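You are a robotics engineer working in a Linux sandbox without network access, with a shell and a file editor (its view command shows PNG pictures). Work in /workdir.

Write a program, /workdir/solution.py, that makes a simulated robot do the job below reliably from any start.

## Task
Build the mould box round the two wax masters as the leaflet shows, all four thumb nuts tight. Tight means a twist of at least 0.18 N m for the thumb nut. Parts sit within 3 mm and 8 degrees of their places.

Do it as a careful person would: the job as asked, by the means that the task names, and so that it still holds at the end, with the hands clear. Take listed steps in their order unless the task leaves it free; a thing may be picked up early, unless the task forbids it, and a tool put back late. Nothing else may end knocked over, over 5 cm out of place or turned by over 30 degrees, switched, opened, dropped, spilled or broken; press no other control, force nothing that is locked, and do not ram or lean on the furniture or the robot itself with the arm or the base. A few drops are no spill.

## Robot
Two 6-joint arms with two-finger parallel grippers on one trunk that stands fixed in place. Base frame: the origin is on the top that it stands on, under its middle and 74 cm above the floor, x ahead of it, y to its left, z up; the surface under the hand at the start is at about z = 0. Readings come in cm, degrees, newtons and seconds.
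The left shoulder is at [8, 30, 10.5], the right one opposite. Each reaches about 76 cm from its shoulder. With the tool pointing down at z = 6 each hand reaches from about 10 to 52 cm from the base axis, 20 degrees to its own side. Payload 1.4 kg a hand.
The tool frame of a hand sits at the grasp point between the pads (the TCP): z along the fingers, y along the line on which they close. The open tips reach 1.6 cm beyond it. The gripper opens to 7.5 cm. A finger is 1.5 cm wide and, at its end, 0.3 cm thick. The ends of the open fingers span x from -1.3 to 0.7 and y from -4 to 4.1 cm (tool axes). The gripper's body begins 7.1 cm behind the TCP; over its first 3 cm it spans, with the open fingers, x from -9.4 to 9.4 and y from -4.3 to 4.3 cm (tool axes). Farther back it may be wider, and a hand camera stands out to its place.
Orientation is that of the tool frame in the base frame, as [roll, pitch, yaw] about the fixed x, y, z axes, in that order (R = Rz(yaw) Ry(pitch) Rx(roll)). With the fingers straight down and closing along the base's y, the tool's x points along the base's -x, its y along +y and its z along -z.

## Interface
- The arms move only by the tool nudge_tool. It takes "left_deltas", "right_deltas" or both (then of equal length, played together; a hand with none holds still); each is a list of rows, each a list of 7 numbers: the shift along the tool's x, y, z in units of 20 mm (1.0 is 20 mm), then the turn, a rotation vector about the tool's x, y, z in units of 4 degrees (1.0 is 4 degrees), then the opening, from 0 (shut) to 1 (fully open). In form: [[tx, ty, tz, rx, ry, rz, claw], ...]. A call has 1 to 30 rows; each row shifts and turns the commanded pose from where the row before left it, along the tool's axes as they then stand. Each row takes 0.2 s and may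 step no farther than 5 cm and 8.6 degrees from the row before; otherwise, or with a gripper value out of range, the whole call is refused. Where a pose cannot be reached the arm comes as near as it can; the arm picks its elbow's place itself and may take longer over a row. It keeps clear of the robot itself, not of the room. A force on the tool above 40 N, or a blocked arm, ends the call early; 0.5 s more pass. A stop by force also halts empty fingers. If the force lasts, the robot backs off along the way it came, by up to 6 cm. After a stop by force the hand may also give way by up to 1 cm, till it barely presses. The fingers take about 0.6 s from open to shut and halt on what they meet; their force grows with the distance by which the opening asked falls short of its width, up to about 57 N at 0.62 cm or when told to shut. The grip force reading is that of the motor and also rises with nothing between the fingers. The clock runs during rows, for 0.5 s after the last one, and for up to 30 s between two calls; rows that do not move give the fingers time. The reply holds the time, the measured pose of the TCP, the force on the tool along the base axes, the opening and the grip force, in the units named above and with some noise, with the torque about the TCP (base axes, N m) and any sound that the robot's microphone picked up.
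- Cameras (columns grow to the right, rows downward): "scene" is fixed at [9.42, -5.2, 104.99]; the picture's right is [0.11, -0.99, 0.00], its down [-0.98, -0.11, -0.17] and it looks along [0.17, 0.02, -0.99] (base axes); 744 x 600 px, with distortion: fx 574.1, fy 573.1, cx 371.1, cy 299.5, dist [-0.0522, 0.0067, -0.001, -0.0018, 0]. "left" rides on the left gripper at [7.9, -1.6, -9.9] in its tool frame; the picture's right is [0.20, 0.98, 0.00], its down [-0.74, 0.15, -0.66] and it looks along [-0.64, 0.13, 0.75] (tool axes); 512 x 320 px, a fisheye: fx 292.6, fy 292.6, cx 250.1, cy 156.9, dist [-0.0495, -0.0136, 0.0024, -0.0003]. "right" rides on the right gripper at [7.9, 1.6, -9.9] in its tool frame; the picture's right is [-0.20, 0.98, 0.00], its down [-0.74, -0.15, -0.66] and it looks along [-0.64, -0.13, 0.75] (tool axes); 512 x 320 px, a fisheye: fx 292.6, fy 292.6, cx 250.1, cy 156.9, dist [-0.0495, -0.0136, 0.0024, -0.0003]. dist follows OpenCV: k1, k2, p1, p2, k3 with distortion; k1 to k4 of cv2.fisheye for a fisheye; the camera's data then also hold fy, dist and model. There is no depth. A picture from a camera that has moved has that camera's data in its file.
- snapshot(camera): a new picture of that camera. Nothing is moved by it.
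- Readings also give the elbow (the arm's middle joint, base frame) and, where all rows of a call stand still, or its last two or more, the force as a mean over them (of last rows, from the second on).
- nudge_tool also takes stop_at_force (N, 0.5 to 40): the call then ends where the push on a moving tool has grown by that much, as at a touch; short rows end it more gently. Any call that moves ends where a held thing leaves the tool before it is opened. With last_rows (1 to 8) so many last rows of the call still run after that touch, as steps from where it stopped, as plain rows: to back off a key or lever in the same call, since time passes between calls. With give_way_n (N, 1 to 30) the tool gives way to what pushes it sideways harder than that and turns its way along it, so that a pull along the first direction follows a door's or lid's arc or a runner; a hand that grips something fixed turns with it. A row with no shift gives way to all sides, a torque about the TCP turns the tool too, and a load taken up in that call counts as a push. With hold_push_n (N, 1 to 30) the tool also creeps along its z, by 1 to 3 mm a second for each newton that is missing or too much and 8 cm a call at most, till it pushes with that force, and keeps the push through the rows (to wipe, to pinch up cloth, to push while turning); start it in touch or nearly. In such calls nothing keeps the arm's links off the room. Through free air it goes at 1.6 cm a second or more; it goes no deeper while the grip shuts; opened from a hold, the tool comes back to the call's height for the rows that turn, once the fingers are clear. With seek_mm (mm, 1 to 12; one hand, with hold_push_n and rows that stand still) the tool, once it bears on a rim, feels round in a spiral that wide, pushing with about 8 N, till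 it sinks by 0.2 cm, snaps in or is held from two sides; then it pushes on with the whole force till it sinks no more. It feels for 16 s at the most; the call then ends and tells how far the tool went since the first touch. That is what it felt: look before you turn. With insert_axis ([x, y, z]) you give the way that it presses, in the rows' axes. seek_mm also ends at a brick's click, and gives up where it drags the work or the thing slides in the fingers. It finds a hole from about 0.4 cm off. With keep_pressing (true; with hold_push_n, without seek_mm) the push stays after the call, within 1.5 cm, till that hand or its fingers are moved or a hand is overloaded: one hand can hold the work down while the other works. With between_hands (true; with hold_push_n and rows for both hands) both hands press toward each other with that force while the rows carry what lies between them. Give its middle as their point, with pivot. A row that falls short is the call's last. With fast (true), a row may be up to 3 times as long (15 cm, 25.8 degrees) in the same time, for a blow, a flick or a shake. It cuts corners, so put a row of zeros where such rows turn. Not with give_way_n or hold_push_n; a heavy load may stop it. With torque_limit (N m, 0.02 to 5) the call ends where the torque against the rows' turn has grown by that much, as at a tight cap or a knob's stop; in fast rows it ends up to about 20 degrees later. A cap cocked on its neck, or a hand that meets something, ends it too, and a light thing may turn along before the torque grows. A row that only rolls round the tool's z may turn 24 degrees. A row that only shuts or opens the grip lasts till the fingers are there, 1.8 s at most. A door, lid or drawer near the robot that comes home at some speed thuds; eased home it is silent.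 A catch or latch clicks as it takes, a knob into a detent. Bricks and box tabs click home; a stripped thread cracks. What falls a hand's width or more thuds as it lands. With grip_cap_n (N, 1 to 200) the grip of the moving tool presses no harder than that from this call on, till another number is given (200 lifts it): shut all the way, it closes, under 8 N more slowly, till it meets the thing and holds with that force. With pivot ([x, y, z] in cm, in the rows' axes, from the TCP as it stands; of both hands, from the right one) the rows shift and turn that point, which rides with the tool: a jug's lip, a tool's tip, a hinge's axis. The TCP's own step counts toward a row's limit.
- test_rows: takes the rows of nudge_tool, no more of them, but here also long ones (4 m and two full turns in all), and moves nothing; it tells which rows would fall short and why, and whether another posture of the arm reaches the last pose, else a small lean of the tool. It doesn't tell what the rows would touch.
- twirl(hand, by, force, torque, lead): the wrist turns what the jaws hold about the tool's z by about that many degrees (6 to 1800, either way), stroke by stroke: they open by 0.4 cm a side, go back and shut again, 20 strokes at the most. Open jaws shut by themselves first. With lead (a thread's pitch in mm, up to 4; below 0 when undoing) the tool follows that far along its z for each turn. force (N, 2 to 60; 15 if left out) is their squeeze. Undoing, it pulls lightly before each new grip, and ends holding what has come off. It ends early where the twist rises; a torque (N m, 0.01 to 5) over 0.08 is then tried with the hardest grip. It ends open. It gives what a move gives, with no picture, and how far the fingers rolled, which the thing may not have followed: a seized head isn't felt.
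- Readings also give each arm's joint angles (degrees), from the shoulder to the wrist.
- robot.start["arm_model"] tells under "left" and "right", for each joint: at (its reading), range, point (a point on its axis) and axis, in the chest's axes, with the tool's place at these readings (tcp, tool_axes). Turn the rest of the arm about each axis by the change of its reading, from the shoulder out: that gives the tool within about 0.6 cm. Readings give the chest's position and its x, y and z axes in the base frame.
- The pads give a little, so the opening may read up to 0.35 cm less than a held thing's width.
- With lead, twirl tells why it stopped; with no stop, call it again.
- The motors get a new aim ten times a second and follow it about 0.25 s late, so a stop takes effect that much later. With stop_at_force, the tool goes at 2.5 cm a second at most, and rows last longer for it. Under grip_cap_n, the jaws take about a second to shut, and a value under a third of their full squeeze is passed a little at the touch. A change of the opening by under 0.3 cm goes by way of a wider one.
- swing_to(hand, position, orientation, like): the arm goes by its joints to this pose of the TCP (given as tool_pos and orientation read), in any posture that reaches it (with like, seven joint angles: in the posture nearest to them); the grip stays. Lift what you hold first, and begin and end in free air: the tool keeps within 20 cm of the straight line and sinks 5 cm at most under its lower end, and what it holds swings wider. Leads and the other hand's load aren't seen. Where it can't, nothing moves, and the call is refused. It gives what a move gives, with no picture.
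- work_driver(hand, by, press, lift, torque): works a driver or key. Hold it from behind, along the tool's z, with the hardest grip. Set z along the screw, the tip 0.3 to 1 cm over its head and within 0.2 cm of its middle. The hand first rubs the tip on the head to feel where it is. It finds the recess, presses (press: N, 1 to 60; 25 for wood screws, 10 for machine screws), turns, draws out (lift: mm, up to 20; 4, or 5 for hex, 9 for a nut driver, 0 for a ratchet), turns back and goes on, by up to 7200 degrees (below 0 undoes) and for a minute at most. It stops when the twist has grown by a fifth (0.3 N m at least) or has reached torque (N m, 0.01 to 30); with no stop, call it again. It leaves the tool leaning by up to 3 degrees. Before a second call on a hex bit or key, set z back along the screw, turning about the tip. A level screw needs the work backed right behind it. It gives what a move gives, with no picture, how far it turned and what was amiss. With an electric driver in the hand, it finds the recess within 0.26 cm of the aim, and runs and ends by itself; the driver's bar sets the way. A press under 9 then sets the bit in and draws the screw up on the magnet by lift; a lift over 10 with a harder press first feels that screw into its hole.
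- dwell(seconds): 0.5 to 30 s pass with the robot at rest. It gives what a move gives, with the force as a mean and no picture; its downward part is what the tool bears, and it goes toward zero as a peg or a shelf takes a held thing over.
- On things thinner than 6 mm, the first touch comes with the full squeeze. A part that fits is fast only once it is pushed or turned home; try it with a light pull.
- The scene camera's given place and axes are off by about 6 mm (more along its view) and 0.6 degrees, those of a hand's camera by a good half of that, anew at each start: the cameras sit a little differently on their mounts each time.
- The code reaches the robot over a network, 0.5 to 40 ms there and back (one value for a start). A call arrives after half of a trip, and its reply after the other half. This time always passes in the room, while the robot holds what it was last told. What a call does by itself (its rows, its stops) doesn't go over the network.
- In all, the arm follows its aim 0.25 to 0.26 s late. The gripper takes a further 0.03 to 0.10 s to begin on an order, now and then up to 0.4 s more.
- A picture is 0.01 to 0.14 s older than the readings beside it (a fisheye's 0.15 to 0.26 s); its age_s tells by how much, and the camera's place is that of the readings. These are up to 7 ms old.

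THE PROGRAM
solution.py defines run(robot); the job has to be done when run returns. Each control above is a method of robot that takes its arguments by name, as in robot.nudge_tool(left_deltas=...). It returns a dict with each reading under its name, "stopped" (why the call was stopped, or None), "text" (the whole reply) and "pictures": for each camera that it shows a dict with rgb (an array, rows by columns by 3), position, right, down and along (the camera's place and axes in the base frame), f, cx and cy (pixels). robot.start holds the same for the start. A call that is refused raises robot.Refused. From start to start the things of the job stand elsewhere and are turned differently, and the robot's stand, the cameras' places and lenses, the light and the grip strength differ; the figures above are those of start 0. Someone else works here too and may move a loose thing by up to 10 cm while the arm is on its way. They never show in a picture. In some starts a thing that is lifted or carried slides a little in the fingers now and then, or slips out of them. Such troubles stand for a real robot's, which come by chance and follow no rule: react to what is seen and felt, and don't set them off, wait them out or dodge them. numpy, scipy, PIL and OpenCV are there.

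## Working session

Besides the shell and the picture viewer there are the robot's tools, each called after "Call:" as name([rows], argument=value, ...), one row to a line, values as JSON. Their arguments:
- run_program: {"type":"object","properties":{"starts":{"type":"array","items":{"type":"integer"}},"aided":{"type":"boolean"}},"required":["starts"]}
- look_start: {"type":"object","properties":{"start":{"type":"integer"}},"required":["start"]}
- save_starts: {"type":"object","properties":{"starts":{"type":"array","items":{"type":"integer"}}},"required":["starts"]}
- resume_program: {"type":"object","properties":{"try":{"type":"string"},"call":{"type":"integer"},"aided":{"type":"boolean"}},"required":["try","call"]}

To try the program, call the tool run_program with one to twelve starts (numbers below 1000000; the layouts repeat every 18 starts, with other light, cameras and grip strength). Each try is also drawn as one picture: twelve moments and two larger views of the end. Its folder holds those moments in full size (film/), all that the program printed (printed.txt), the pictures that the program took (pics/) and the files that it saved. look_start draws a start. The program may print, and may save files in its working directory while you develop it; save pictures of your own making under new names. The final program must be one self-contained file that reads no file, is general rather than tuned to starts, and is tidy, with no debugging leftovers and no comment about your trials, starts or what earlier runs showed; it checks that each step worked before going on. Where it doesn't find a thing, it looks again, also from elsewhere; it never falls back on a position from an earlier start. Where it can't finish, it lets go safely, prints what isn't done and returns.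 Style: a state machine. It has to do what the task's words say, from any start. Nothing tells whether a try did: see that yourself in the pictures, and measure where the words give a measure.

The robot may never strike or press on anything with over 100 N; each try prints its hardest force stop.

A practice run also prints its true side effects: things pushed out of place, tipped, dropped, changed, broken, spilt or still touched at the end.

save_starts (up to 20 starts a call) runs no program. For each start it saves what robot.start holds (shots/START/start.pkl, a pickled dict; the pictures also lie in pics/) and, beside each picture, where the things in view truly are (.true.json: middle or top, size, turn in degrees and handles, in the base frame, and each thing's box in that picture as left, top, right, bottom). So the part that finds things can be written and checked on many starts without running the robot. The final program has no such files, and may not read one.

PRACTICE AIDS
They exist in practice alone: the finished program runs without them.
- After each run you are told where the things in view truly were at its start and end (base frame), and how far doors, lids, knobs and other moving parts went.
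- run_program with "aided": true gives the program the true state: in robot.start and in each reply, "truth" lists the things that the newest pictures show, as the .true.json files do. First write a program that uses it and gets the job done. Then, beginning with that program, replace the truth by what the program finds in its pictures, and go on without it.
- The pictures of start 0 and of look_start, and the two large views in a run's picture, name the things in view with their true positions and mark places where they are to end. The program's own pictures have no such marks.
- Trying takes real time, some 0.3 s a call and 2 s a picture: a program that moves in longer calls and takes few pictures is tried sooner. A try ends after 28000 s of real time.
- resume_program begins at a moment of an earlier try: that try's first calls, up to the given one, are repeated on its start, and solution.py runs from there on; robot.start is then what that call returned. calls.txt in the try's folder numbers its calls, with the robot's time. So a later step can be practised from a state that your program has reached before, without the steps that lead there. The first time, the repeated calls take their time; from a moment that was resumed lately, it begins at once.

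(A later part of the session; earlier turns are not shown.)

```bash
cd /workdir/runs; for r in 031_start4 031_start14; do echo $r; grep -h "TROUBLE\|DROP\|task\|PLACED\|SLID\|>>\|locate\|^[0-9]* gap\|offer \|TRUTH\|STANDING\|in hand" $r/trace.txt | cut -c1-150 | head -70; done
```

```text
031_start4
66 task long wall [ 29.04 -34.94   0.62] right cost 2.5 tilt 10 [-4.  -0.   1.6] sweep 0 lean 0 seat
70 locate 0.68 share 0.84 level 0.20 z 0.88 lean 0.8 [-0.2  -0.06  0.26]
72 locate 0.86 share 0.89 level 0.20 z 0.77 lean 0.1 [ 0.04  0.06 -0.1 ]
75 gap 0.31 off [-0.04  0.09 -0.14]
77   in hand 0.83 share 0.34 [-0.03  0.03 -0.01] [-0.3   0.05 -0.2 ] gap 0.31
77   in hand 0.83 share 0.34 [-0.09  0.01  0.21] [-0.39  0.58 -0.28] gap 0.31
77 TRUTH in hand [ 28.99 -34.21   7.1 ] [([29.6, -33.6, 9.3], 0, None)]
82 DROP long wall [ 41. -23.   8.]
82 TROUBLE injected
88 task fallen long wall [ 43.49 -25.66   0.  ] right cost 7.1 tilt 0 [ 5.79 13.23 11.2 ] sweep 0 lean 90 RELAY
91 locate 0.99 share 0.59 level 0.27 z 0.16 lean 0.0 [-0.21 -0.11  0.15]
95 locate 0.98 share 0.65 level 0.26 z 0.12 lean 0.1 [ 0.1  -0.01 -0.04]
98 gap 4.37 off [-0.04 -0.03  0.32]
100   in hand 0.99 share 0.49 [0.05 0.11 0.06] [-0.09 -0.16  1.37] gap 4.37
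100   in hand 0.99 share 0.49 [0.08 0.11 0.07] [-0.1  -0.54  1.32] gap 4.37
101 == offer 211
102   in hand 0.98 share 0.50 [0.05 0.11 0.07] [-0.   -0.2   1.38] gap 4.37
102   in hand 0.99 share 0.49 [0.08 0.11 0.07] [-0.02 -0.64  1.33] gap 4.37
103 offer [38.03  7.02  9.09] lean 1.3 cost 2.9 tilt 19
107 locate 0.99 share 0.64 level 0.15 z 9.09 lean 0.1 [-0.05 -0.15  0.  ]
111 locate 0.97 share 0.63 level 0.14 z 9.15 lean 0.8 [-0.06 -0.    0.06]
114 gap 0.31 off [ 0.07 -0.   -0.04]
118   in hand 0.91 share 0.35 [-0.17  0.    0.01] [-0.43 -0.35  0.15] gap 0.31
118   in hand 0.95 share 0.36 [-0.3   0.04  0.3 ] [-0.47 -1.1   0.32] gap 0.31
119 TRUTH in hand [36.54  6.72 15.66] [([36.8, 7.3, 17.6], 179, None)]
124 DROP long wall [17. -2.  8.]
124 TROUBLE injected
130 task fallen long wall [18.04 -2.4  -0.  ] right cost 6.5 tilt 30 [-3.21 22.14 11.2 ] sweep 0 lean 90 RELAY
134 locate 0.99 share 0.45 level 0.21 z 0.16 lean 0.0 [-0.2  -0.07  0.16]
138 locate 0.99 share 0.67 level 0.26 z 0.19 lean 0.0 [ 0.03 -0.08  0.03]
141 gap 4.34 off [ 0.21 -0.06  0.64]
143   in hand 0.99 share 0.56 [ 0.04 -0.11  0.04] [ 0.6   0.01 -1.05] gap 4.34
143   in hand 0.99 share 0.56 [ 0.04 -0.11  0.04] [ 0.6   0.01 -1.05] gap 4.34
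145 == offer 300
146   in hand 0.99 share 0.56 [ 0.01 -0.12  0.08] [ 0.62 -0.07 -1.07] gap 4.34
146   in hand 0.99 share 0.56 [ 0.01 -0.12  0.08] [ 0.62 -0.07 -1.07] gap 4.34
152 offer [29.09 16.09  8.92] lean 178.8 cost 2.5 tilt 19
155 locate 0.99 share 0.67 level 0.20 z 8.90 lean 0.6 [-0.17 -0.02 -0.01]
157 locate 0.97 share 0.66 level 0.19 z 8.92 lean 0.3 [-0.15  0.    0.02]
159 gap 0.31 off [-0.01 -0.05 -0.16]
161   >> the right forearm leant on something, up to 11 N
162   >> the right forearm leant on something, up to 10 N
163   in hand 0.94 share 0.32 [-0.33 -0.02 -0.01] [-0.17 -0.1   0.04] gap 0.31
163   in hand 0.97 share 0.33 [-0.53  0.04  0.47] [-0.33 -1.13  0.39] gap 0.31
164   >> the right forearm leant on something, up to 9 N
164 TRUTH in hand [27.55 16.62 15.34] [([27.8, 17.0, 17.2], 0, None)]
169 DROP long wall [26. 16.  8.]
169 TROUBLE injected
175 task fallen long wall [28.12 13.5  -0.01] left cost 6.6 tilt 0 [  9.19 -20.1   11.2 ] sweep 0 lean 90 RELAY
178 locate 0.90 share 0.54 level 0.15 z 0.12 lean 0.0 [-0.06  0.13  0.13]
182 locate 0.88 share 0.60 level 0.16 z 0.11 lean 0.1 [ 0.1   0.03 -0.01]
185 gap 4.37 off [ 0.16 -0.07  0.34]
187   in hand 0.88 share 0.47 [ 0.03  0.1  -0.04] [-0.04  0.43  1.2 ] gap 4.37
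187   in hand 0.89 share 0.47 [-0.03  0.09 -0.06] [-0.14  1.5   0.92] gap 4.37
189   >> the left forearm leant on something, up to 13 N
189 == offer 382
190   in hand 0.99 share 0.47 [ 0.03  0.1  -0.03] [-0.05  0.33  1.25] gap 4.37
190   in hand 0.99 share 0.47 [ 0.01  0.09 -0.05] [-0.06  0.98  1.13] gap 4.37
191   >> the left forearm leant on something, up to 9 N
192   >> the left forearm leant on something, up to 10 N
193   >> the left forearm leant on something, up to 12 N
194   >> the left forearm leant on something, up to 11 N
195   >> the left forearm leant on something, up to 12 N
196   >> the left forearm leant on something, up to 12 N
196 offer [ 41.1  -26.02   9.85] lean 178.4 cost 2.7 tilt 19
197   >> the left forearm leant on something, up to 12 N
198   >> the left forearm leant on something, up to 13 N
199 locate 0.94 share 0.59 level 0.20 z 9.89 lean 0.7 [0.14 0.34 0.04]
200   >> the left forearm leant on something, up to 13 N
201 locate 0.91 share 0.71 level 0.19 z 9.86 lean 1.3 [ 0.01 -0.06 -0.03]
031_start14
76 task long wall [ 38.74 -19.55   0.78] right cost 2.5 tilt 10 [4.  0.  1.6] sweep 0 lean 0 seat
81 locate 0.93 share 0.82 level 0.16 z 0.90 lean 0.1 [ 0.34 -0.12  0.12]
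83 locate 0.97 share 0.71 level 0.17 z 0.81 lean 0.1 [ 0.03  0.01 -0.09]
85 gap 0.31 off [ 0.04 -0.02 -0.13]
87   in hand 0.95 share 0.35 [-0.13 -0.02 -0.01] [ 0.21 -0.67 -0.41] gap 0.31
87   in hand 0.96 share 0.35 [-0.2  -0.04  0.11] [ 0.12 -1.15 -0.4 ] gap 0.31
87 TRUTH in hand [ 39.18 -20.24   7.11] [([39.3, -20.3, 9.3], 0, None)]
92 DROP long wall [ 47. -32.   8.]
92 TROUBLE injected
98 task fallen long wall [ 50.95 -30.49  -0.01] right cost 6.3 tilt 30 [ 8.79 16.7  11.2 ] sweep 0 lean 90 RELAY
102 locate 0.98 share 0.59 level 0.32 z 0.27 lean 0.0 [ 0.05 -0.07  0.28]
106 locate 0.90 share 0.68 level 0.32 z 0.13 lean 0.1 [-0.05  0.11 -0.14]
109 gap 4.34 off [-0.08 -0.11  0.45]
111   in hand 0.92 share 0.53 [0.04 0.03 0.06] [-0.16 -0.05  0.22] gap 4.34
111   in hand 0.93 share 0.53 [0.07 0.04 0.03] [-0.24 -0.74  0.08] gap 4.34
112 == offer 235
113   in hand 0.99 share 0.53 [0.05 0.03 0.07] [-0.16 -0.09  0.24] gap 4.34
113   in hand 0.99 share 0.53 [0.05 0.03 0.07] [-0.16 -0.09  0.24] gap 4.34
119 offer [41.   16.06  8.95] lean 0.3 cost 2.5 tilt 19
123 locate 0.99 share 0.61 level 0.16 z 8.96 lean 0.1 [-0.02 -0.15  0.02]
125 locate 0.97 share 0.68 level 0.16 z 8.99 lean 0.3 [-0.17  0.14  0.03]
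128 gap 0.31 off [ 0.02  0.01 -0.21]
132   in hand 0.94 share 0.32 [-0.36 -0.   -0.03] [-0.08 -0.23  0.03] gap 0.31
132   in hand 0.97 share 0.33 [-0.5   0.03  0.18] [-0.23 -1.7   0.25] gap 0.31
133 TRUTH in hand [39.73 16.82 15.34] [([39.8, 16.8, 17.3], 0, None)]
138 DROP long wall [38. 16.  8.]
138 TROUBLE injected
144 task fallen long wall [38.14 13.5  -0.01] left cost 8.3 tilt 0 [ -9.23 -19.72  11.2 ] sweep 0 lean 90 RELAY
147 locate 0.98 share 1.00 level 0.15 z -0.03 lean 0.3 [ 0.   -0.   -0.01]
151 locate 0.97 share 0.70 level 0.17 z 0.08 lean 0.0 [0.   0.02 0.1 ]
154 gap 4.34 off [0.07 0.02 0.29]
156   in hand 0.97 share 0.37 [0.01 0.02 0.04] [ 0.17  0.02 -0.24] gap 4.34
156   in hand 0.98 share 0.37 [-0.01  0.03  0.07] [ 0.12  0.02 -0.27] gap 4.34
158 == offer 315
159   in hand 0.92 share 0.37 [-0. -0.  0.] [ 0.   -0.07 -0.1 ] gap 4.34
159   in hand 0.95 share 0.37 [-0.03 -0.02 -0.03] [ 0.03 -0.96 -0.01] gap 4.34
162 offer [ 22.96 -20.     8.92] lean 0.1 cost 3.6 tilt 19
165 locate 0.96 share 0.67 level 0.19 z 8.96 lean 0.0 [ 0.14 -0.2   0.04]
167 locate 0.94 share 0.65 level 0.18 z 8.99 lean 0.3 [ 0.02 -0.03  0.03]
168 gap 0.31 off [-0.03  0.05 -0.01]
170   >> the left forearm leant on something, up to 8 N
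171   >> the left forearm leant on something, up to 7 N
172   in hand 0.90 share 0.35 [-0.17 -0.02 -0.01] [ 0.11 -0.19 -0.56] gap 0.31
172   in hand 0.92 share 0.34 [-0.11  0.02 -0.28] [ 0.15 -0.49 -0.57] gap 0.31
173   >> the left forearm leant on something, up to 7 N
174 TRUTH in hand [ 21.86 -19.6   15.32] [([21.8, -19.7, 17.3], 177, None)]
179 DROP long wall [ 11. -11.   8.]
179 TROUBLE injected
185 STANDING or left long wall [('fallen long wall', array([14., -9.,  0.]))]
185 task short wall [ 34.66 -20.26   0.76] right cost 2.2 tilt 19 [-0.  -6.   1.6] sweep 0 lean 0 seat
188 locate 0.84 share 1.00 level 0.16 z 0.84 lean 0.4 [ 0.29 -0.03  0.08]
191 locate 0.85 share 0.94 level 0.16 z 0.90 lean 0.3 [-0.03 -0.08  0.07]
194 gap 0.31 off [ 0.07 -0.03 -0.15]
196   in hand 0.90 share 0.46 [-0.2  -0.03  0.01] [ 0.15 -0.47 -0.49] gap 0.31
196   in hand 0.92 share 0.46 [-0.32 -0.09  0.33] [ 0.1  -1.09 -0.6 ] gap 0.31
196 TRUTH in hand [ 35.16 -21.82   7.2 ] [([35.3, -21.9, 9.3], 0, None)]
201 DROP short wall [ 20. -23.   8.]
201 TROUBLE injected
207 task fallen short wall [ 21.19 -19.59  -0.01] right cost 7.0 tilt 30 [ 2.81 13.68 11.2 ] sweep 0 lean 90 RELAY
210 locate 0.97 share 0.85 level 0.23 z 0.20 lean 0.0 [ 0.02 -0.01  0.12]
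214 locate 0.92 share 1.00 level 0.23 z 0.18 lean 0.1 [ 0.11  0.02 -0.03]
217   >> stopped in row 1 (right hand): the force on the tool passed its limit at 40 N (the readings are from after the stop); the commanded pose is n
217 gap 4.37 off [-0.09  0.14  0.35]
219   in hand 0.95 share 0.79 [-0.06  0.01  0.08] [ 0.05 -0.17  0.04] gap 4.37
219   in hand 0.95 share 0.79 [-0.03  0.01  0.05] [ 0.03 -1.64 -0.06] gap 4.37
221 == offer 477
222   in hand 0.82 share 0.79 [-0.06  0.01  0.09] [-0.24 -0.39  0.04] gap 4.37
222   in hand 0.84 share 0.79 [-0.04  0.02  0.08] [-0.33 -2.59 -0.02] gap 4.37
226 offer [34.96 12.99  8.93] lean 179.7 cost 2.9 tilt 19
229 locate 0.93 share 0.46 level 0.15 z 9.00 lean 9.0 [0.56 0.26 0.08]
```

```bash
cd /workdir/dev; wc -l src/*; ls; ls /workdir/runs | tail -8; grep -E "TROUBLE|DROP|RETRY|SLID|PLACED|task|offer" /workdir/runs/031_start14/trace.txt | tail -n +60 | cut -c1-200 | head -70
```

```text
   181 src/p1_geometry.py
   241 src/p2_view.py
   207 src/p3_models.py
   304 src/p4_arm.py
   290 src/p5_plan.py
   201 src/p6_find.py
   222 src/p7_job.py
   739 src/p8_job.py
  2385 total
__pycache__
a1.py
a2.py
a3.py
a4.py
a5.py
a6.py
a7.py
a8.py
a9.py
b1.py
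b2.py
b3.py
b4.py
b5.py
b6.py
b7.py
b8.py
build.py
c1.py
c2.py
c3.py
c4.py
c5.py
c6.py
cal.pkl
common.py
d1.py
d2.py
d3.py
d4.py
d5.py
d6.py
d7.py
d8.py
d9.py
dry.py
e1.py
e2.py
e3.py
ed.py
exp.py
f1.py
f2.py
f3.py
f4.py
f5.py
f6.py
g1.py
g2.py
g3.py
g4.py
h1.py
h2.py
h3.py
h4.py
h5.py
h6.py
h7.py
harness.py
i1.py
i2.py
i3.py
i4.py
i5.py
i6.py
i7.py
i8.py
i9.py
k0.py
kin.py
lib.py
near.pkl
o1.txt
o2.txt
p0.py
rec.py
sl.py
sl2.py
sl3.py
sol_027.py
src
src_027
tr.py
vis0.py
x_drop.py
x_fault.py
x_loop.py
xlib.py
028_start4
028_start8
029_start15
029_start4
030_start15
030_start4
031_start14
031_start4
```

```bash
cd /workdir/dev; cat src/p8*
```

```text
# ======================================================================================
# The job: a state machine. Each state does one step, checks it, and returns the next state.
# ======================================================================================

MOST_TROUBLES, MOST_SEARCHES = 30, 3
AIMS = [(0, 0), (0, 0), (0.17, 0), (-0.17, 0), (0, 0.17), (0, -0.17), (0.33, 0), (-0.33, 0)]
WALL_AIMS = [(0.2, 0), (0.38, 0), (0.02, 0), (0.2, 0.12), (0.2, -0.12), (0.55, 0), (-0.15, 0)]
SPIN_HEIGHT, SPIN_GAP, SPIN_SQUEEZE = 2.1, NUT.width + 1.4, 25
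SNUG_TWIST, TIGHT_TWIST = 0.1, 0.33
ASKEW = rad(20)
NO_WAY = np.inf, np.eye(4), 0.0


@dataclass
class Task:
    """One carry of a thing: to its seat or, with none, to a place on the table that suits the next grip."""
    cost: float
    arm: Arm
    thing: Thing
    hold: np.ndarray                # the tool in the frame of the grip
    yaw: float                      # of that frame, before the carry; the fingers square up a post that stands askew of it
    goal: np.ndarray                # that frame afterwards, in the plate's frame
    seat: Seat = None
    sweep: float = 0.0              # by which the hand can turn a nut there
    gripped: np.ndarray = None      # the thing in the tool's frame, as long as it does not slide
    failures: int = 0

    @property
    def tipping(self):
        return lean(self.goal) > 20

    @property
    def frame(self):
        """The thing's pose, turned as near to the planned yaw as its shape allows."""
        turn, step = self.yaw - heading(self.thing.T), 2 * np.pi / self.thing.kind.folds
        return self.thing.T @ pose(rz(turn if self.thing.kind.folds > 4 else round(turn / step) * step))

    @property
    def tool(self):
        turn = (self.yaw - heading(self.frame) + np.pi) % (2 * np.pi) - np.pi
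        return self.frame @ pose(rz(round(turn / ASKEW) * ASKEW if self.thing.kind is POST else 0)) @ self.hold


class Job(Cell):
    def __init__(self, robot):
        super().__init__(robot)
        self.task, self.troubles, self.searches, self.shunned, self.retried = None, 0, 0, [], False

    def step(self, state):
        try:
            return state()
        except (Trouble, self.robot.Refused) as trouble:
            print("%s: %s" % (state.__name__, str(trouble)[:70]))
            note("TROUBLE", trouble)  # dev
            self.troubles += 1
            return self.recover if self.troubles < MOST_TROUBLES + 6 else self.finish

    # ---- getting to know the table ----

    def survey(self):
        """Finds where the cameras sit, and takes pictures of the whole table."""
        for arm in self.arms.values():
            self.park(arm)
            for yaw in (-30, 30, -60, 60):
                if arm.find_mount():
                    break
                self.travel(arm, tool_pose((28, 20 * SIDES[arm.side], 18), yaw))
            else:
                raise Trouble("the fingers do not show")
            self.park(arm)
        self.want(np.ones(len(SPOTS)))
        while self.look_out(self.arm):
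            self.arm = self.arms[self.shots[-1].side]
        return self.find_plate

    def find_plate(self):
        views = [self.view(shot) for shot in self.shots]
        T = find_rectangle(views, "grey", PLATE_TOP, (14, 18), range(-40, 41, 4), 0.3, CELLS[..., 0] < 46)
        if T is None:
            raise Trouble("the plate does not show")
        self.calibration.guess_plate(T, 2.0, 3.0)
        return self.calibrate

    def calibrate(self):
        """Has each hand look at the plate from the sides that tell most about its errors."""
        calibration = self.calibration
        for arm in (self.arm, self.other(self.arm)):
            self.arm = self.use(arm)
            views, good = self.viewpoints(arm, calibration.plate[:3, 3] + Z), 0
            while good < 6 and views:
                told = [np.linalg.slogdet(calibration.plate_doubt(arm.side, q, arm.play))[1] - (1 if good else 8) * np.abs(q - arm.q).max()
                        for _, q in views]
                self.travel(arm, views.pop(int(np.argmax(told)))[0])
                self.shots.append(self.shoot(arm))
                good += self.sight(arm, self.shots[-1], (45, 30, 24, 24, 12, 12)[good])
            if good < 6:
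                raise Trouble("the plate does not show well")
        return self.take_stock

    def take_stock(self):
        views = [self.view(shot) for shot in self.shots]
        leaflet = find_rectangle(views, "grey", 0, (4, 42), range(-20, 21, 2), 0.15, CELLS[..., 0] > 46)
        if leaflet is None:
            raise Trouble("the leaflet does not show")
        self.things, self.plate_known = [Thing(LEAFLET, leaflet)], True
        self.room = [side_wall(left_edge(views) - 1), block(20, 300, 0, 100, 81)]
        for shot in self.shots:
            self.notice(self.view(shot))
        self.find_large()
        note("stock", self.calibration.x[-3:], leaflet[:2, 3], left_edge(views), [(t.kind.name, t.place[:2].round(1).tolist()) for t in self.things])  # dev
        self.want(np.ones(len(SPOTS)))
        return self.choose

    def search(self):
        """Looks for what is missing: first near where it was, then everywhere."""
        shot = self.look_out(self.arm)
        if shot is None:
            self.searches += 1
            self.dropped |= set(self.missing())
            self.want(np.random.default_rng(self.searches).random(len(SPOTS)) ** 3)
            return self.choose
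        self.arm = self.arms[shot.side]
        self.notice(self.view(shot))
        self.find_large()
        return self.choose

    def lose(self, thing, place):
        if thing in self.things:
            self.things.remove(thing)
        self.held, self.searches = None, 0
        self.want(np.exp(-norm(SPOTS[:, :2] - place[:2], axis=1) ** 2 / 120) + 0.01)

    # ---- choosing ----

    @property
    def due(self):
        """The seats that are left in the first step of the leaflet that is not done."""
        return next(filter(None, ([seat for seat in step if not seat.done] for step in self.steps)), [])

    def choose(self):
        """Picks the next thing to do. What has fallen over comes first."""
        if not self.due:
            return self.finish if self.retried else self.doubt_nuts
        if self.troubles >= MOST_TROUBLES:
            return self.finish
        if any(seat.filled for seat in self.due):
            return self.reach_nut
        if self.missing() and self.searches < MOST_SEARCHES:
            return self.search
        things = [thing for thing in self.things if any(thing.kind.part is seat.kind for seat in self.due)]
        self.task = (next(filter(None, (self.righting(thing) for thing in things if thing.kind.stands)), None)
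                     or self.seating([thing for thing in things if not thing.kind.stands]))
        if self.task:  # dev
            task = self.task  # dev
            note("task", task.thing.kind.name, task.thing.place, task.arm.side, "cost %.1f tilt %d" % (task.cost, 180 - lean(task.hold)), task.goal[:3, 3], "sweep %d" % deg(task.sweep), "lean %d" % lean(task.goal), "seat" if task.seat else "RELAY")  # dev
        return self.approach if self.task else self.finish

    def seating(self, things):
        """The next task that brings one of the things to its seat, or nearer to it; or None."""
        seats, takes = self.due, [self.takes(thing) for thing in things]
        puts = [self.puts(seat.kind, turns_of(seat.kind, self.pose_of(seat)), seat) for seat in seats]
        tasks = [[self.join(thing, take, put, seat) for seat, put in zip(seats, puts)] for thing, take in zip(things, takes)]
        costs = np.array([[task.cost if task else 30 + 30 * (thing.kind is not seat.kind) for task, seat in zip(row, seats)]
                          for row, thing in zip(tasks, things)]).reshape(len(things), len(seats))
        for i, k in sorted(zip(*linear_sum_assignment(costs)), key=lambda pair: costs[pair]):
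            task = tasks[i][k]
            if costs[i, k] > (29 if seats[k].kind in WALLS else 6) and things[i].kind is seats[k].kind:
                task = self.relay(things[i], takes[i], puts[k], costs[i, k]) or task
            if task:
                return task
        return None

    def dislike(self, arm, T):
        """A cost for a pose like those that have led to trouble."""
        return sum(3 * near(T, bad, 2, 18) + near(T, bad, 3, 180) for side, bad in self.shunned if side == arm.side)

    def takes(self, thing, arms=(), offering=None):
        """For each arm and hold, the cost and the frame of the best grip on a thing."""
        found, slack = {}, (0, 1, -1) if thing.kind is POST else (0,)
        for arm in arms or self.arms.values():
            boxes = self.obstacles(arm, thing, offering)
            frames = [(T @ pose(rz(by * ASKEW)), 2 * abs(by)) for T in turns_of(thing.kind, thing.T) for by in slack]
            for k, (hold, cost) in enumerate(thing.kind.holds):
                found[arm, k] = min(((cost + askew + taking_strain(arm, thing.kind, T @ hold, boxes) + self.dislike(arm, T @ hold), T)
                                     for T, askew in frames), key=lambda option: option[0])
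        return found

    def puts(self, kind, goals, seat=None, but=None):
        """For each arm and hold, the cost, the frame and the sweep of the best way to put such a thing down at one of the goals."""
        found = {}
        for arm in self.arms.values():
            boxes = self.obstacles(arm, but)
            for k, (hold, _) in enumerate(kind.holds):
                if seat and kind is NUT:
                    first, last = spin_range(arm, goals[0][:3, 3], hold, boxes)
                    sweep = first - last
                    options = [(4 / sweep + 8 * max(0, 1.9 - sweep) if sweep > 0.8 else np.inf, upright(*goals[0][:3, 3], first), sweep)]
                else:
                    options = [(putting_strain(arm, kind, T @ hold, boxes), T, 0.0) for T in goals]
                found[arm, k] = min(((cost + self.dislike(arm, T @ hold), T, sweep) for cost, T, sweep in options),
                                    key=lambda option: option[0], default=NO_WAY)
        return found

    def join(self, thing, takes, puts, seat=None):
        """The cheapest task in which one hold does for taking and for putting, or None."""
        if seat and seat.kind is not thing.kind:
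            return None
        cost, (arm, k) = min(((takes[key][0] + puts[key][0] + 0.3 * (key[0] is not self.arm), key) for key in takes), key=lambda option: option[0])
        goal = inv(self.calibration.plate) @ puts[arm, k][1]
        return None if cost == np.inf else Task(cost, arm, thing, thing.kind.holds[k][0], heading(takes[arm, k][1]), goal, seat, puts[arm, k][2])

    def free_places(self, thing, size=None):
        """Poses on the table with room for a thing and the fingers, those between the arms first."""
        boxes = [box for box in self.obstacles(self.arm, thing) if box.bounds[0][2] < 5]
        size = size or max(norm(box.points(20)[:, :2], axis=1).max() for box in thing.kind.boxes)
        places = SPOTS[np.min([box.distance(SPOTS - 1.5 * Z) for box in boxes], axis=0) > size + 2.5]
        return [upright(x, y) for x, y, _ in sorted(places, key=lambda place: norm(place[:2] - (22, 0)))]

    def relay(self, thing, takes, puts, most):
        """A task that brings a thing to where a grip for one of the puts can be had, at most at this cost for both; or None."""
        kind, found = thing.kind, []
        for T, yaw in product(self.free_places(thing)[:40], range(0, 360 // kind.folds, 45) if kind.stands or kind in WALLS else (0,)):
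            T = T @ pose(rz(rad(yaw)))
            task = self.join(thing, takes, self.puts(kind, turns_of(kind, T), but=thing))
            self.things.remove(thing)
            onward = task and self.join(thing, self.takes(Thing(kind, T)), puts)
            self.things.append(thing)
            if onward:
                found.append((task.cost + onward.cost, task))
                if len(found) == 4:
                    break
        return min(found + [(most, None)], key=lambda option: option[0])[1]

    def righting(self, thing):
        """A task that tips a fallen thing toward its feet, or brings it to where that can be done; or None."""
        kind, takes = thing.kind, self.takes(thing)
        for tip in kind.tips:
            if kind.stands in WALLS:
                puts = self.offers(thing)
            else:
                places = [T for T in apart(self.free_places(thing), 7) if all(norm(T[:3, 3] - arm_base(side)) > 30 for side in SIDES)][:10]
                puts = self.puts(kind, [T @ pose(rz(rad(yaw))) @ tip for T in places for yaw in range(0, 360, 30)], but=thing)
            task = self.join(thing, takes, puts)
            if task:
                return task
        return self.relay(thing, takes, puts, np.inf)

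    def offers(self, thing):
        """As puts: the best ways to hold a fallen wall upright in the air, where the other hand can take it for a seat."""
        kind, wall, found = thing.kind, thing.kind.stands, {}
        puts = self.puts(wall, [T for seat in self.due if seat.kind is wall for T in turns_of(wall, self.pose_of(seat))])
        for arm in self.arms.values():
            taker, boxes = self.other(arm), self.obstacles(arm, thing)
            places = [T for T in apart(self.free_places(thing, 1.5), 6) if 22 < norm(T[:3, 3] - arm_base(taker.side)) < 44][:12]
            goals = [T @ upright(0, 0, z, rad(yaw)) @ kind.tips[0] for T in places for z in (9, 15) for yaw in range(0, 360, 20)]
            for k, (hold, _) in enumerate(kind.holds):
                options = sorted(((offering_strain(arm, T @ hold, boxes) + T[2, 3] / 20 + self.dislike(arm, T @ hold), T) for T in goals),
                                 key=lambda option: option[0])
                walls = ((cost, T, Thing(wall, T @ inv(kind.tips[0]))) for cost, T in options[:16] if cost < np.inf)
                tasks = ((cost, T, self.join(held, self.takes(held, [taker], T @ hold), puts)) for cost, T, held in walls)
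                found[arm, k] = next(((cost + task.cost, T, 0.0) for cost, T, task in tasks if task and task.cost < 6), NO_WAY)
        return found

    # ---- fetching ----

    def approach(self):
        """Goes over the thing and sees whether it is still there."""
        task = self.task
        arm, thing, planned = task.arm if self.giving else self.use(task.arm), task.thing, task.tool
        self.arm = arm
        arm.set_gap(thing.kind.width + thing.kind.room)
        self.travel(arm, backed(arm, planned, 6))
        arm.settle(backed(arm, planned, 6), within=0.2, tries=2)
        view = self.view(self.shoot(arm))
        if not self.giving:
            thing.trust = 0.0
            self.notice(view)
        if thing not in self.things or not self.locate(arm, view, thing, 20):
            self.lose(thing, thing.place)
            raise Trouble("the %s is not where it was" % thing.kind.name)
< truncated lines 283-459 >
...ntry - 0.3 and self.push_home(at, entry - 0.9):
                return self.release
            self.shoot(arm)  # dev
            note("RETRY")  # dev
        raise Trouble("the %s does not go on" % kind.name)

    def push_home(self, at, start):
        """Lowers a part that has entered its guides, through the poses at(height); harder if it sticks."""
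        arm = self.arm
        self.expect(arm.lead(at(start), [at(z) for z in np.linspace(start - 0.2, -0.7, 3 + int(abs(start) * 1.5))]))
        if self.height() < 0.3:
            return True
        self.expect(arm.lead(at(-0.7), [at(max(-0.7, self.height() - 1))]))
        self.check_hold(self.shoot(arm))
        if lean(arm.T @ self.held.T) > 6 or self.height() > self.held.kind.caught:
            return False
        self.expect(arm.lead(at(max(-0.7, self.height() - 1)), [at(z) for z in (-0.7, -1.3, -1.9, -1.9, -1.3, -0.5)]))
        return True

    def start_thread(self, start):
        """Turns the nut on its stud under a light push, and tries it with a light pull."""
        arm, sweep, axis = self.arm, self.task.sweep, pose(None, (self.calibration.plate @ self.task.goal)[:3, 3])
        poses = [axis @ pose(rz(-sweep * share)) @ inv(axis) @ start for share in eased(int(deg(sweep) / 11) + 2)]
        self.expect(arm.lead(start, poses, fast=True))
        before = self.height()
        note("   twist", arm.twist)  # dev
        arm.lead(poses[-1], [moved(poses[-1], z * Z) for z in (0.8, 1.5, 1.5)])
        if self.height() - before < 0.6:
            arm.lead(moved(poses[-1], 1.5 * Z), [moved(poses[-1], 0.5 * Z)])
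            return True
        self.expect(arm.slide(moved(arm.T, Z)))
        self.expect(arm.trace([axis @ pose(rz(sweep * share)) @ inv(axis) @ arm.T for share in eased(int(deg(sweep) / 5) + 2)]))
        return False

    def tilt_in(self):
        """Sets the wall's near corner in its groove, pushes it along, levels the wall and lowers it."""
        arm, held = self.arm, self.held
        half = held.kind.boxes[0].half[0]
        for inset, aside in WALL_AIMS:
            goal = self.calibration.plate @ self.task.goal
            end = np.copysign(1, (inv(goal) @ arm.T)[0, 0])
            corner, tilt = np.array([end * half, 0, 0]), 0.95 / (2 * half)

            def at(inward, z, share):
                return goal @ pose(ry(end * tilt * share), corner + (-end * inward, aside * share, z)) @ pose(None, -corner) @ inv(held.T)

            point, free = apply(held.T, corner), arm.push
            self.expect(arm.lead(arm.T, [at(inset, 4.95, 1)]))
            arm.settle(at(inset, 4.95, 1), point, within=0.06)
            arm.steer(at(inset, 4.95, 1), [at(inset, z, 1) for z in (4.6, 4.25, 3.9)], point)
            note("   corner", apply(inv(goal) @ arm.T @ held.T, corner) - corner)  # dev
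            self.shoot(arm)  # dev
            arm.lead(at(inset, 3.9, 1), [at(-0.35, 3.9, 1)])
            arm.steer(at(-0.35, 3.9, 1), [at(-0.35, 3.9, 0.4), at(-0.35, 3.7, 0), at(0, 3.2, 0)], point, 0)
            if self.height() + 0.15 * (arm.push - free) < 4.3 and self.push_home(lambda z: at(0, z, 0), 3.2):
                return self.release
            self.shoot(arm)  # dev
            note("RETRY")  # dev
            self.expect(arm.slide(moved(arm.T, self.to_clear() * Z)))
            self.take_aim()
        raise Trouble("the %s does not go in" % held.kind.name)

    def release(self):
        if not self.holding():
            raise Trouble("the %s has left the fingers" % self.held.kind.name)
        self.let_go(self.held.kind.rise)
        return self.inspect

    def fit_seated(self, shot):
        """The pose of the part in or over its seat."""
        kind = self.task.seat.kind
        self.sight(self.arm, shot)
        view, goal = self.view(shot), self.calibration.plate @ self.task.goal
        doubt = spread([0.1, 0.06, 0.3], [1, 2, 1]) if kind in WALLS else spread([0.12, 0.12, 0.2], [1.5, 1.5, 10 if kind is ROSE else 2])
        fit = max((fit_edges(view, kind.edges, moved(goal, z * Z), doubt, 0, (6, 4, 3, 2, 2), view.hiders)
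                   for z in np.arange(0, kind.caught + 1, 0.5)), key=lambda fit: fit.agreement - 0.05 * (fit.T - goal)[2, 3])
        note("PLACED %s %.2f share %.2f" % (kind.name, fit.agreement, fit.share), (fit.T - goal)[:3, 3], "lean %.1f" % lean(fit.T))  # dev
        return fit

    def inspect(self):
        """Sees that a part sits in its seat, if need be from other sides. A wall's height shows only from the side."""
        task, arm, kind = self.task, self.arm, self.task.seat.kind
        goal = self.calibration.plate @ task.goal
        if kind in WALLS:
            aside = [moved(arm.T, by * SIDES[arm.side] * arm.T[:3, 1]) for by in (-3.5, 6.5)]
            self.expect(arm.slide(max(aside, key=lambda T: min(arm.joints(T)[1], 3))))
        fits = map(self.fit_seated, chain([self.shoot(arm)], self.looks_at(arm, goal[:3, 3] + 2 * Z, 3)))
        fit = next((fit for fit in fits if fit.agreement > 0.5 and fit.share > 0.25), None)
        if fit is None:
            self.dropped.add(kind)
            self.lose(task.thing, goal[:3, 3])
            raise Trouble("the %s is not in its seat" % kind.name)
        if (fit.T - goal)[2, 3] > 0.45 and kind is not NUT:
            task.failures += 1
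            if task.failures < 4:
                self.press_down(fit.T)
                return self.inspect
            print("The %s does not sink into its seat." % kind.name)
            return self.finish
        task.seat.filled = True
        return self.choose

    def press_down(self, T):
        """Pushes on a part at T with the tips of the fingers, on both sides of a post's stud."""
        arm, task, kind = self.arm, self.task, self.task.seat.kind
        tool = T @ inv(task.gripped)
        top = np.r_[tool[:2, 3], max(box.at(T).bounds[1][2] for box in kind.boxes)]
        tool = moved(tool, top - apply(tool, 1.6 * Z))
        arm.set_gap(1.2 if kind is POST else 0.1)
        above = moved(tool, 4 * Z)
        self.travel(arm, above)
        self.expect(arm.slide(moved(tool, 0.5 * Z)))
        arm.lead(arm.T, [moved(tool, z * Z) for z in np.linspace(0, task.goal[2, 3] - T[2, 3] - 1.2, 8)])
        self.expect(arm.slide(above))
        arm.set_gap(kind.width + 0.9)

    # ---- tightening ----

    def reach_nut(self):
        """Sets the open fingers round a loose nut, with the hand and lean that can turn it farthest."""
        seat = min((seat for seat in self.seats if seat.filled and seat.loose), key=lambda seat: norm(self.pose_of(seat)[:3, 3] - self.arm.T[:3, 3]))
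        nut, tasks = Thing(NUT, self.pose_of(seat)), []
        seat.filled = False
        for arm, tilt in product(self.arms.values(), (0, 10, 20, 30)):
            hold = tool_pose(SPIN_HEIGHT * Z, 0, tilt)
            first, last = spin_range(arm, (self.calibration.plate @ seat.T)[:3, 3], hold, self.obstacles(arm))
            sweep = min(first - last, 2 * np.pi if seat.proud else 2.0)
            tasks.append(Task(2 * tilt + 30 * (arm is not self.arm) - deg(sweep), arm, nut, hold, (first + last + sweep) / 2, seat.T, seat, sweep))
        seat.filled = True
        task = self.task = min(tasks, key=lambda task: task.cost)
        note("spin", task.arm.side, "tilt %d" % (180 - lean(task.hold)), deg(task.yaw), deg(task.sweep))  # dev
        arm = self.arm = self.use(task.arm)
        arm.set_gap(SPIN_GAP)
        self.travel(arm, moved(self.round_nut(0), 3 * Z))
        self.sight(arm, self.shoot(arm))
        self.expect(arm.slide(self.round_nut(0)))
        arm.settle(self.round_nut(0), within=0.1, tries=2)
        return self.spin if seat.proud else self.tighten

    def round_nut(self, turn):
        """The tool's pose at the nut, so far into its clockwise sweep."""
        return upright(*self.pose_of(self.task.seat)[:3, 3], self.task.yaw - turn) @ self.task.hold

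    def turn_to(self, turn, pace=15, **options):
        """Sweeps the hand round the nut at pace degrees a row. Returns why it was stopped, or None."""
        middle = self.task.sweep / 2
        now = middle - heading(inv(self.round_nut(middle) @ inv(self.task.hold)) @ self.arm.T @ inv(self.task.hold))
        shares = eased(int(deg(abs(turn - now)) / pace) + 2)
        return self.arm.trace([self.round_nut(now + (turn - now) * share) for share in shares], fast=True, **options)

    def measure_nut(self):
        """Corrects by how much the nut stands above its seat."""
        seat = self.task.seat
        seat.filled = False
        view = self.view(self.shoot(self.arm))
        seat.filled = True
        fit = fit_edges(view, nut_edges, self.pose_of(seat), spread([0.05, 0.05, 0.3], [1, 1, 1]), 6, (5, 3, 2, 2))
        note("   nut %.2f" % fit.agreement, (fit.T - self.calibration.plate @ seat.T)[:3, 3])  # dev
        if fit.agreement > 0.45:
            seat.proud = max(0.0, (seat.proud + fit.T[2, 3] - seat.T[2, 3]) / 2)

    def spin(self):
        """Runs the nut down stroke by stroke, with a light grip, till the twist begins to rise."""
        task, arm, seat = self.task, self.arm, self.task.seat
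        twists = []
        for _ in range(int(1.6 * THREAD_START / THREAD_PITCH * 2 * np.pi / task.sweep) + 2):
            stopped = self.turn_to(task.sweep, 15 if seat.proud > 0.2 else 8, free=False, gap=0, grip_cap_n=SPIN_SQUEEZE, torque_limit=SNUG_TWIST)
            twists.append(arm.twist)
            note("   stroke", arm.twist, "gap", arm.gap, arm.T[:3, 3] - self.round_nut(0)[:3, 3], arm.reply[arm.side + "_ft_force"], arm.reply["clock"])  # dev
            if abs(arm.gap - NUT.width) > 0.4:
                raise Trouble("the fingers came off the nut")
            seat.proud = max(0.0, seat.proud - (0 if stopped else THREAD_PITCH * task.sweep / (2 * np.pi)))
            self.expect(self.turn_to(0, gap=SPIN_GAP))
            self.measure_nut()
            if seat.proud < 0.25 and (stopped or abs(twists[-1] - np.median(twists)) > SNUG_TWIST):
                return self.tighten
        raise Trouble("the nut does not run down")

    def tighten(self):
        """Turns the nut with the hardest grip, a little at a time, till its twist is well over what is asked."""
        task, arm, seat = self.task, self.arm, self.task.seat
        start, frees = max(0.2, task.sweep / 2 - 0.5), []
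        self.expect(self.turn_to(start - 0.18))
        for turn in (start - 0.12, start - 0.06, start):
            self.expect(arm.trace([self.round_nut(turn)], free=False))
            frees.append(arm.twist)
        arm.send([arm.command] * 4, gap=0, grip_cap_n=200)
        twists = [0.0]
        for turn in np.arange(start, task.sweep, rad(4))[1:20]:
            self.expect(arm.trace([self.round_nut(turn)], free=False))
            twists.append(arm.twist - np.mean(frees))
            note("   tighten %.0f %.2f" % (deg(turn - start), twists[-1]), frees, "turned %.1f" % deg(step_between(self.round_nut(start), arm.T)[5]), arm.gap)  # dev
            if twists[-1] > TIGHT_TWIST or abs(arm.gap - NUT.width) > 0.4:
                break
        gripped = abs(arm.gap - NUT.width) < 0.4
        arm.set_gap(SPIN_GAP)
        if not gripped:
            raise Trouble("the fingers came off the nut")
        if twists[-1] < TIGHT_TWIST:
            task.failures += 1
            if task.failures > 8:
                raise Trouble("the nut does not get tight")
            self.expect(self.turn_to(0))
            return self.spin if twists[-1] < SNUG_TWIST else self.tighten
        seat.proud, seat.loose = 0.0, False
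        self.measure_nut()  # dev
        seat.proud = 0.0  # dev
        self.expect(arm.slide(moved(arm.T, 3 * Z)))
        return self.choose

    def doubt_nuts(self):
        """Has the earlier nuts tried again, since a later one may have drawn the frame down."""
        for seat in self.steps[-1]:
            seat.loose = seat is not self.task.seat
        self.retried = True
        return self.choose

    # ---- when a step has not worked ----

    def recover(self):
        """Brings the hand up into free air, and goes on from what it then holds."""
        arm, task = self.arm, self.task
        self.shoot(arm)  # dev
        if not self.plate_known:
            return self.survey
        if self.held and not self.holding():
            if task.seat and norm((arm.T - self.tool_for())[:2, 3]) < 1.5:
                self.let_go(self.to_clear())
                return self.inspect
            self.dropped.add(self.held.kind.part)
            self.lose(task.thing, arm.T[:3, 3])
        elif task and not self.held:
            self.shunned.append((arm.side, task.tool))
        if not self.held and arm.claw == 0:
            arm.set_gap(max(SPIN_GAP, arm.gap + 1))
        if arm.T[2, 3] < 14 or self.giving:
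            arm.slide(within_reach(arm, moved(arm.T, (6 if self.giving else min(6, 14 - arm.T[2, 3])) * Z)))
        if self.giving and self.giving.arm.claw == 0:
            self.take_back()
            return self.recover
        self.use(arm)
        if not self.held:
            return self.choose
        task.failures += 1
        if task.failures > 1:
            self.put_aside()
        return self.carry

    def put_aside(self):
        """Makes it the task to put the held thing back, or on a free place that suits the way it lies in the fingers."""
        arm, task, kind = self.arm, self.task, self.held.kind
        self.shunned.append((arm.side, self.calibration.plate @ task.goal @ task.hold))
        goals = [T @ pose(rz(rad(yaw))) for T in apart(self.free_places(self.held), 5)[:25] for yaw in range(0, 360, 30)]
        back, boxes = [task.thing.T] if task.thing.floor == 0 or kind is FRAME else [], self.obstacles(arm)
        costs = [(putting_strain(arm, kind, T @ inv(self.held.T), boxes) + self.dislike(arm, T @ task.hold) + cost, T)
                 for poses, cost in ((back, 0), (goals, 1)) for T in poses]
        cost, goal = min(costs, key=lambda option: option[0], default=NO_WAY[:2])
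        if cost < np.inf:
            task.goal, task.seat = inv(self.calibration.plate) @ goal, None

    def finish(self):
        """Lowers and lets go of what is still held, parks the arms, and tells what is left undone."""
        for arm in (self.arm, self.other(self.arm)):
            try:
                if arm.claw == 0:
                    start, self.held = arm.T, None
                    arm.slide(moved(start, (2 - start[2, 3]) * Z), stop_at_force=12)
                    arm.set_gap(min(FULL_GAP, arm.gap + 1))
                    arm.slide(start)
                self.park(arm)
            except (Trouble, self.robot.Refused):
                pass
        left = [seat.kind.name for seat in self.seats if not seat.done]
        print("Not done: " + ", ".join(left) if left else "The mould box is built and its nuts are tight.")


def run(robot):
    job = Job(robot)
    state = job.survey
    while state:
        state = job.step(state)
```

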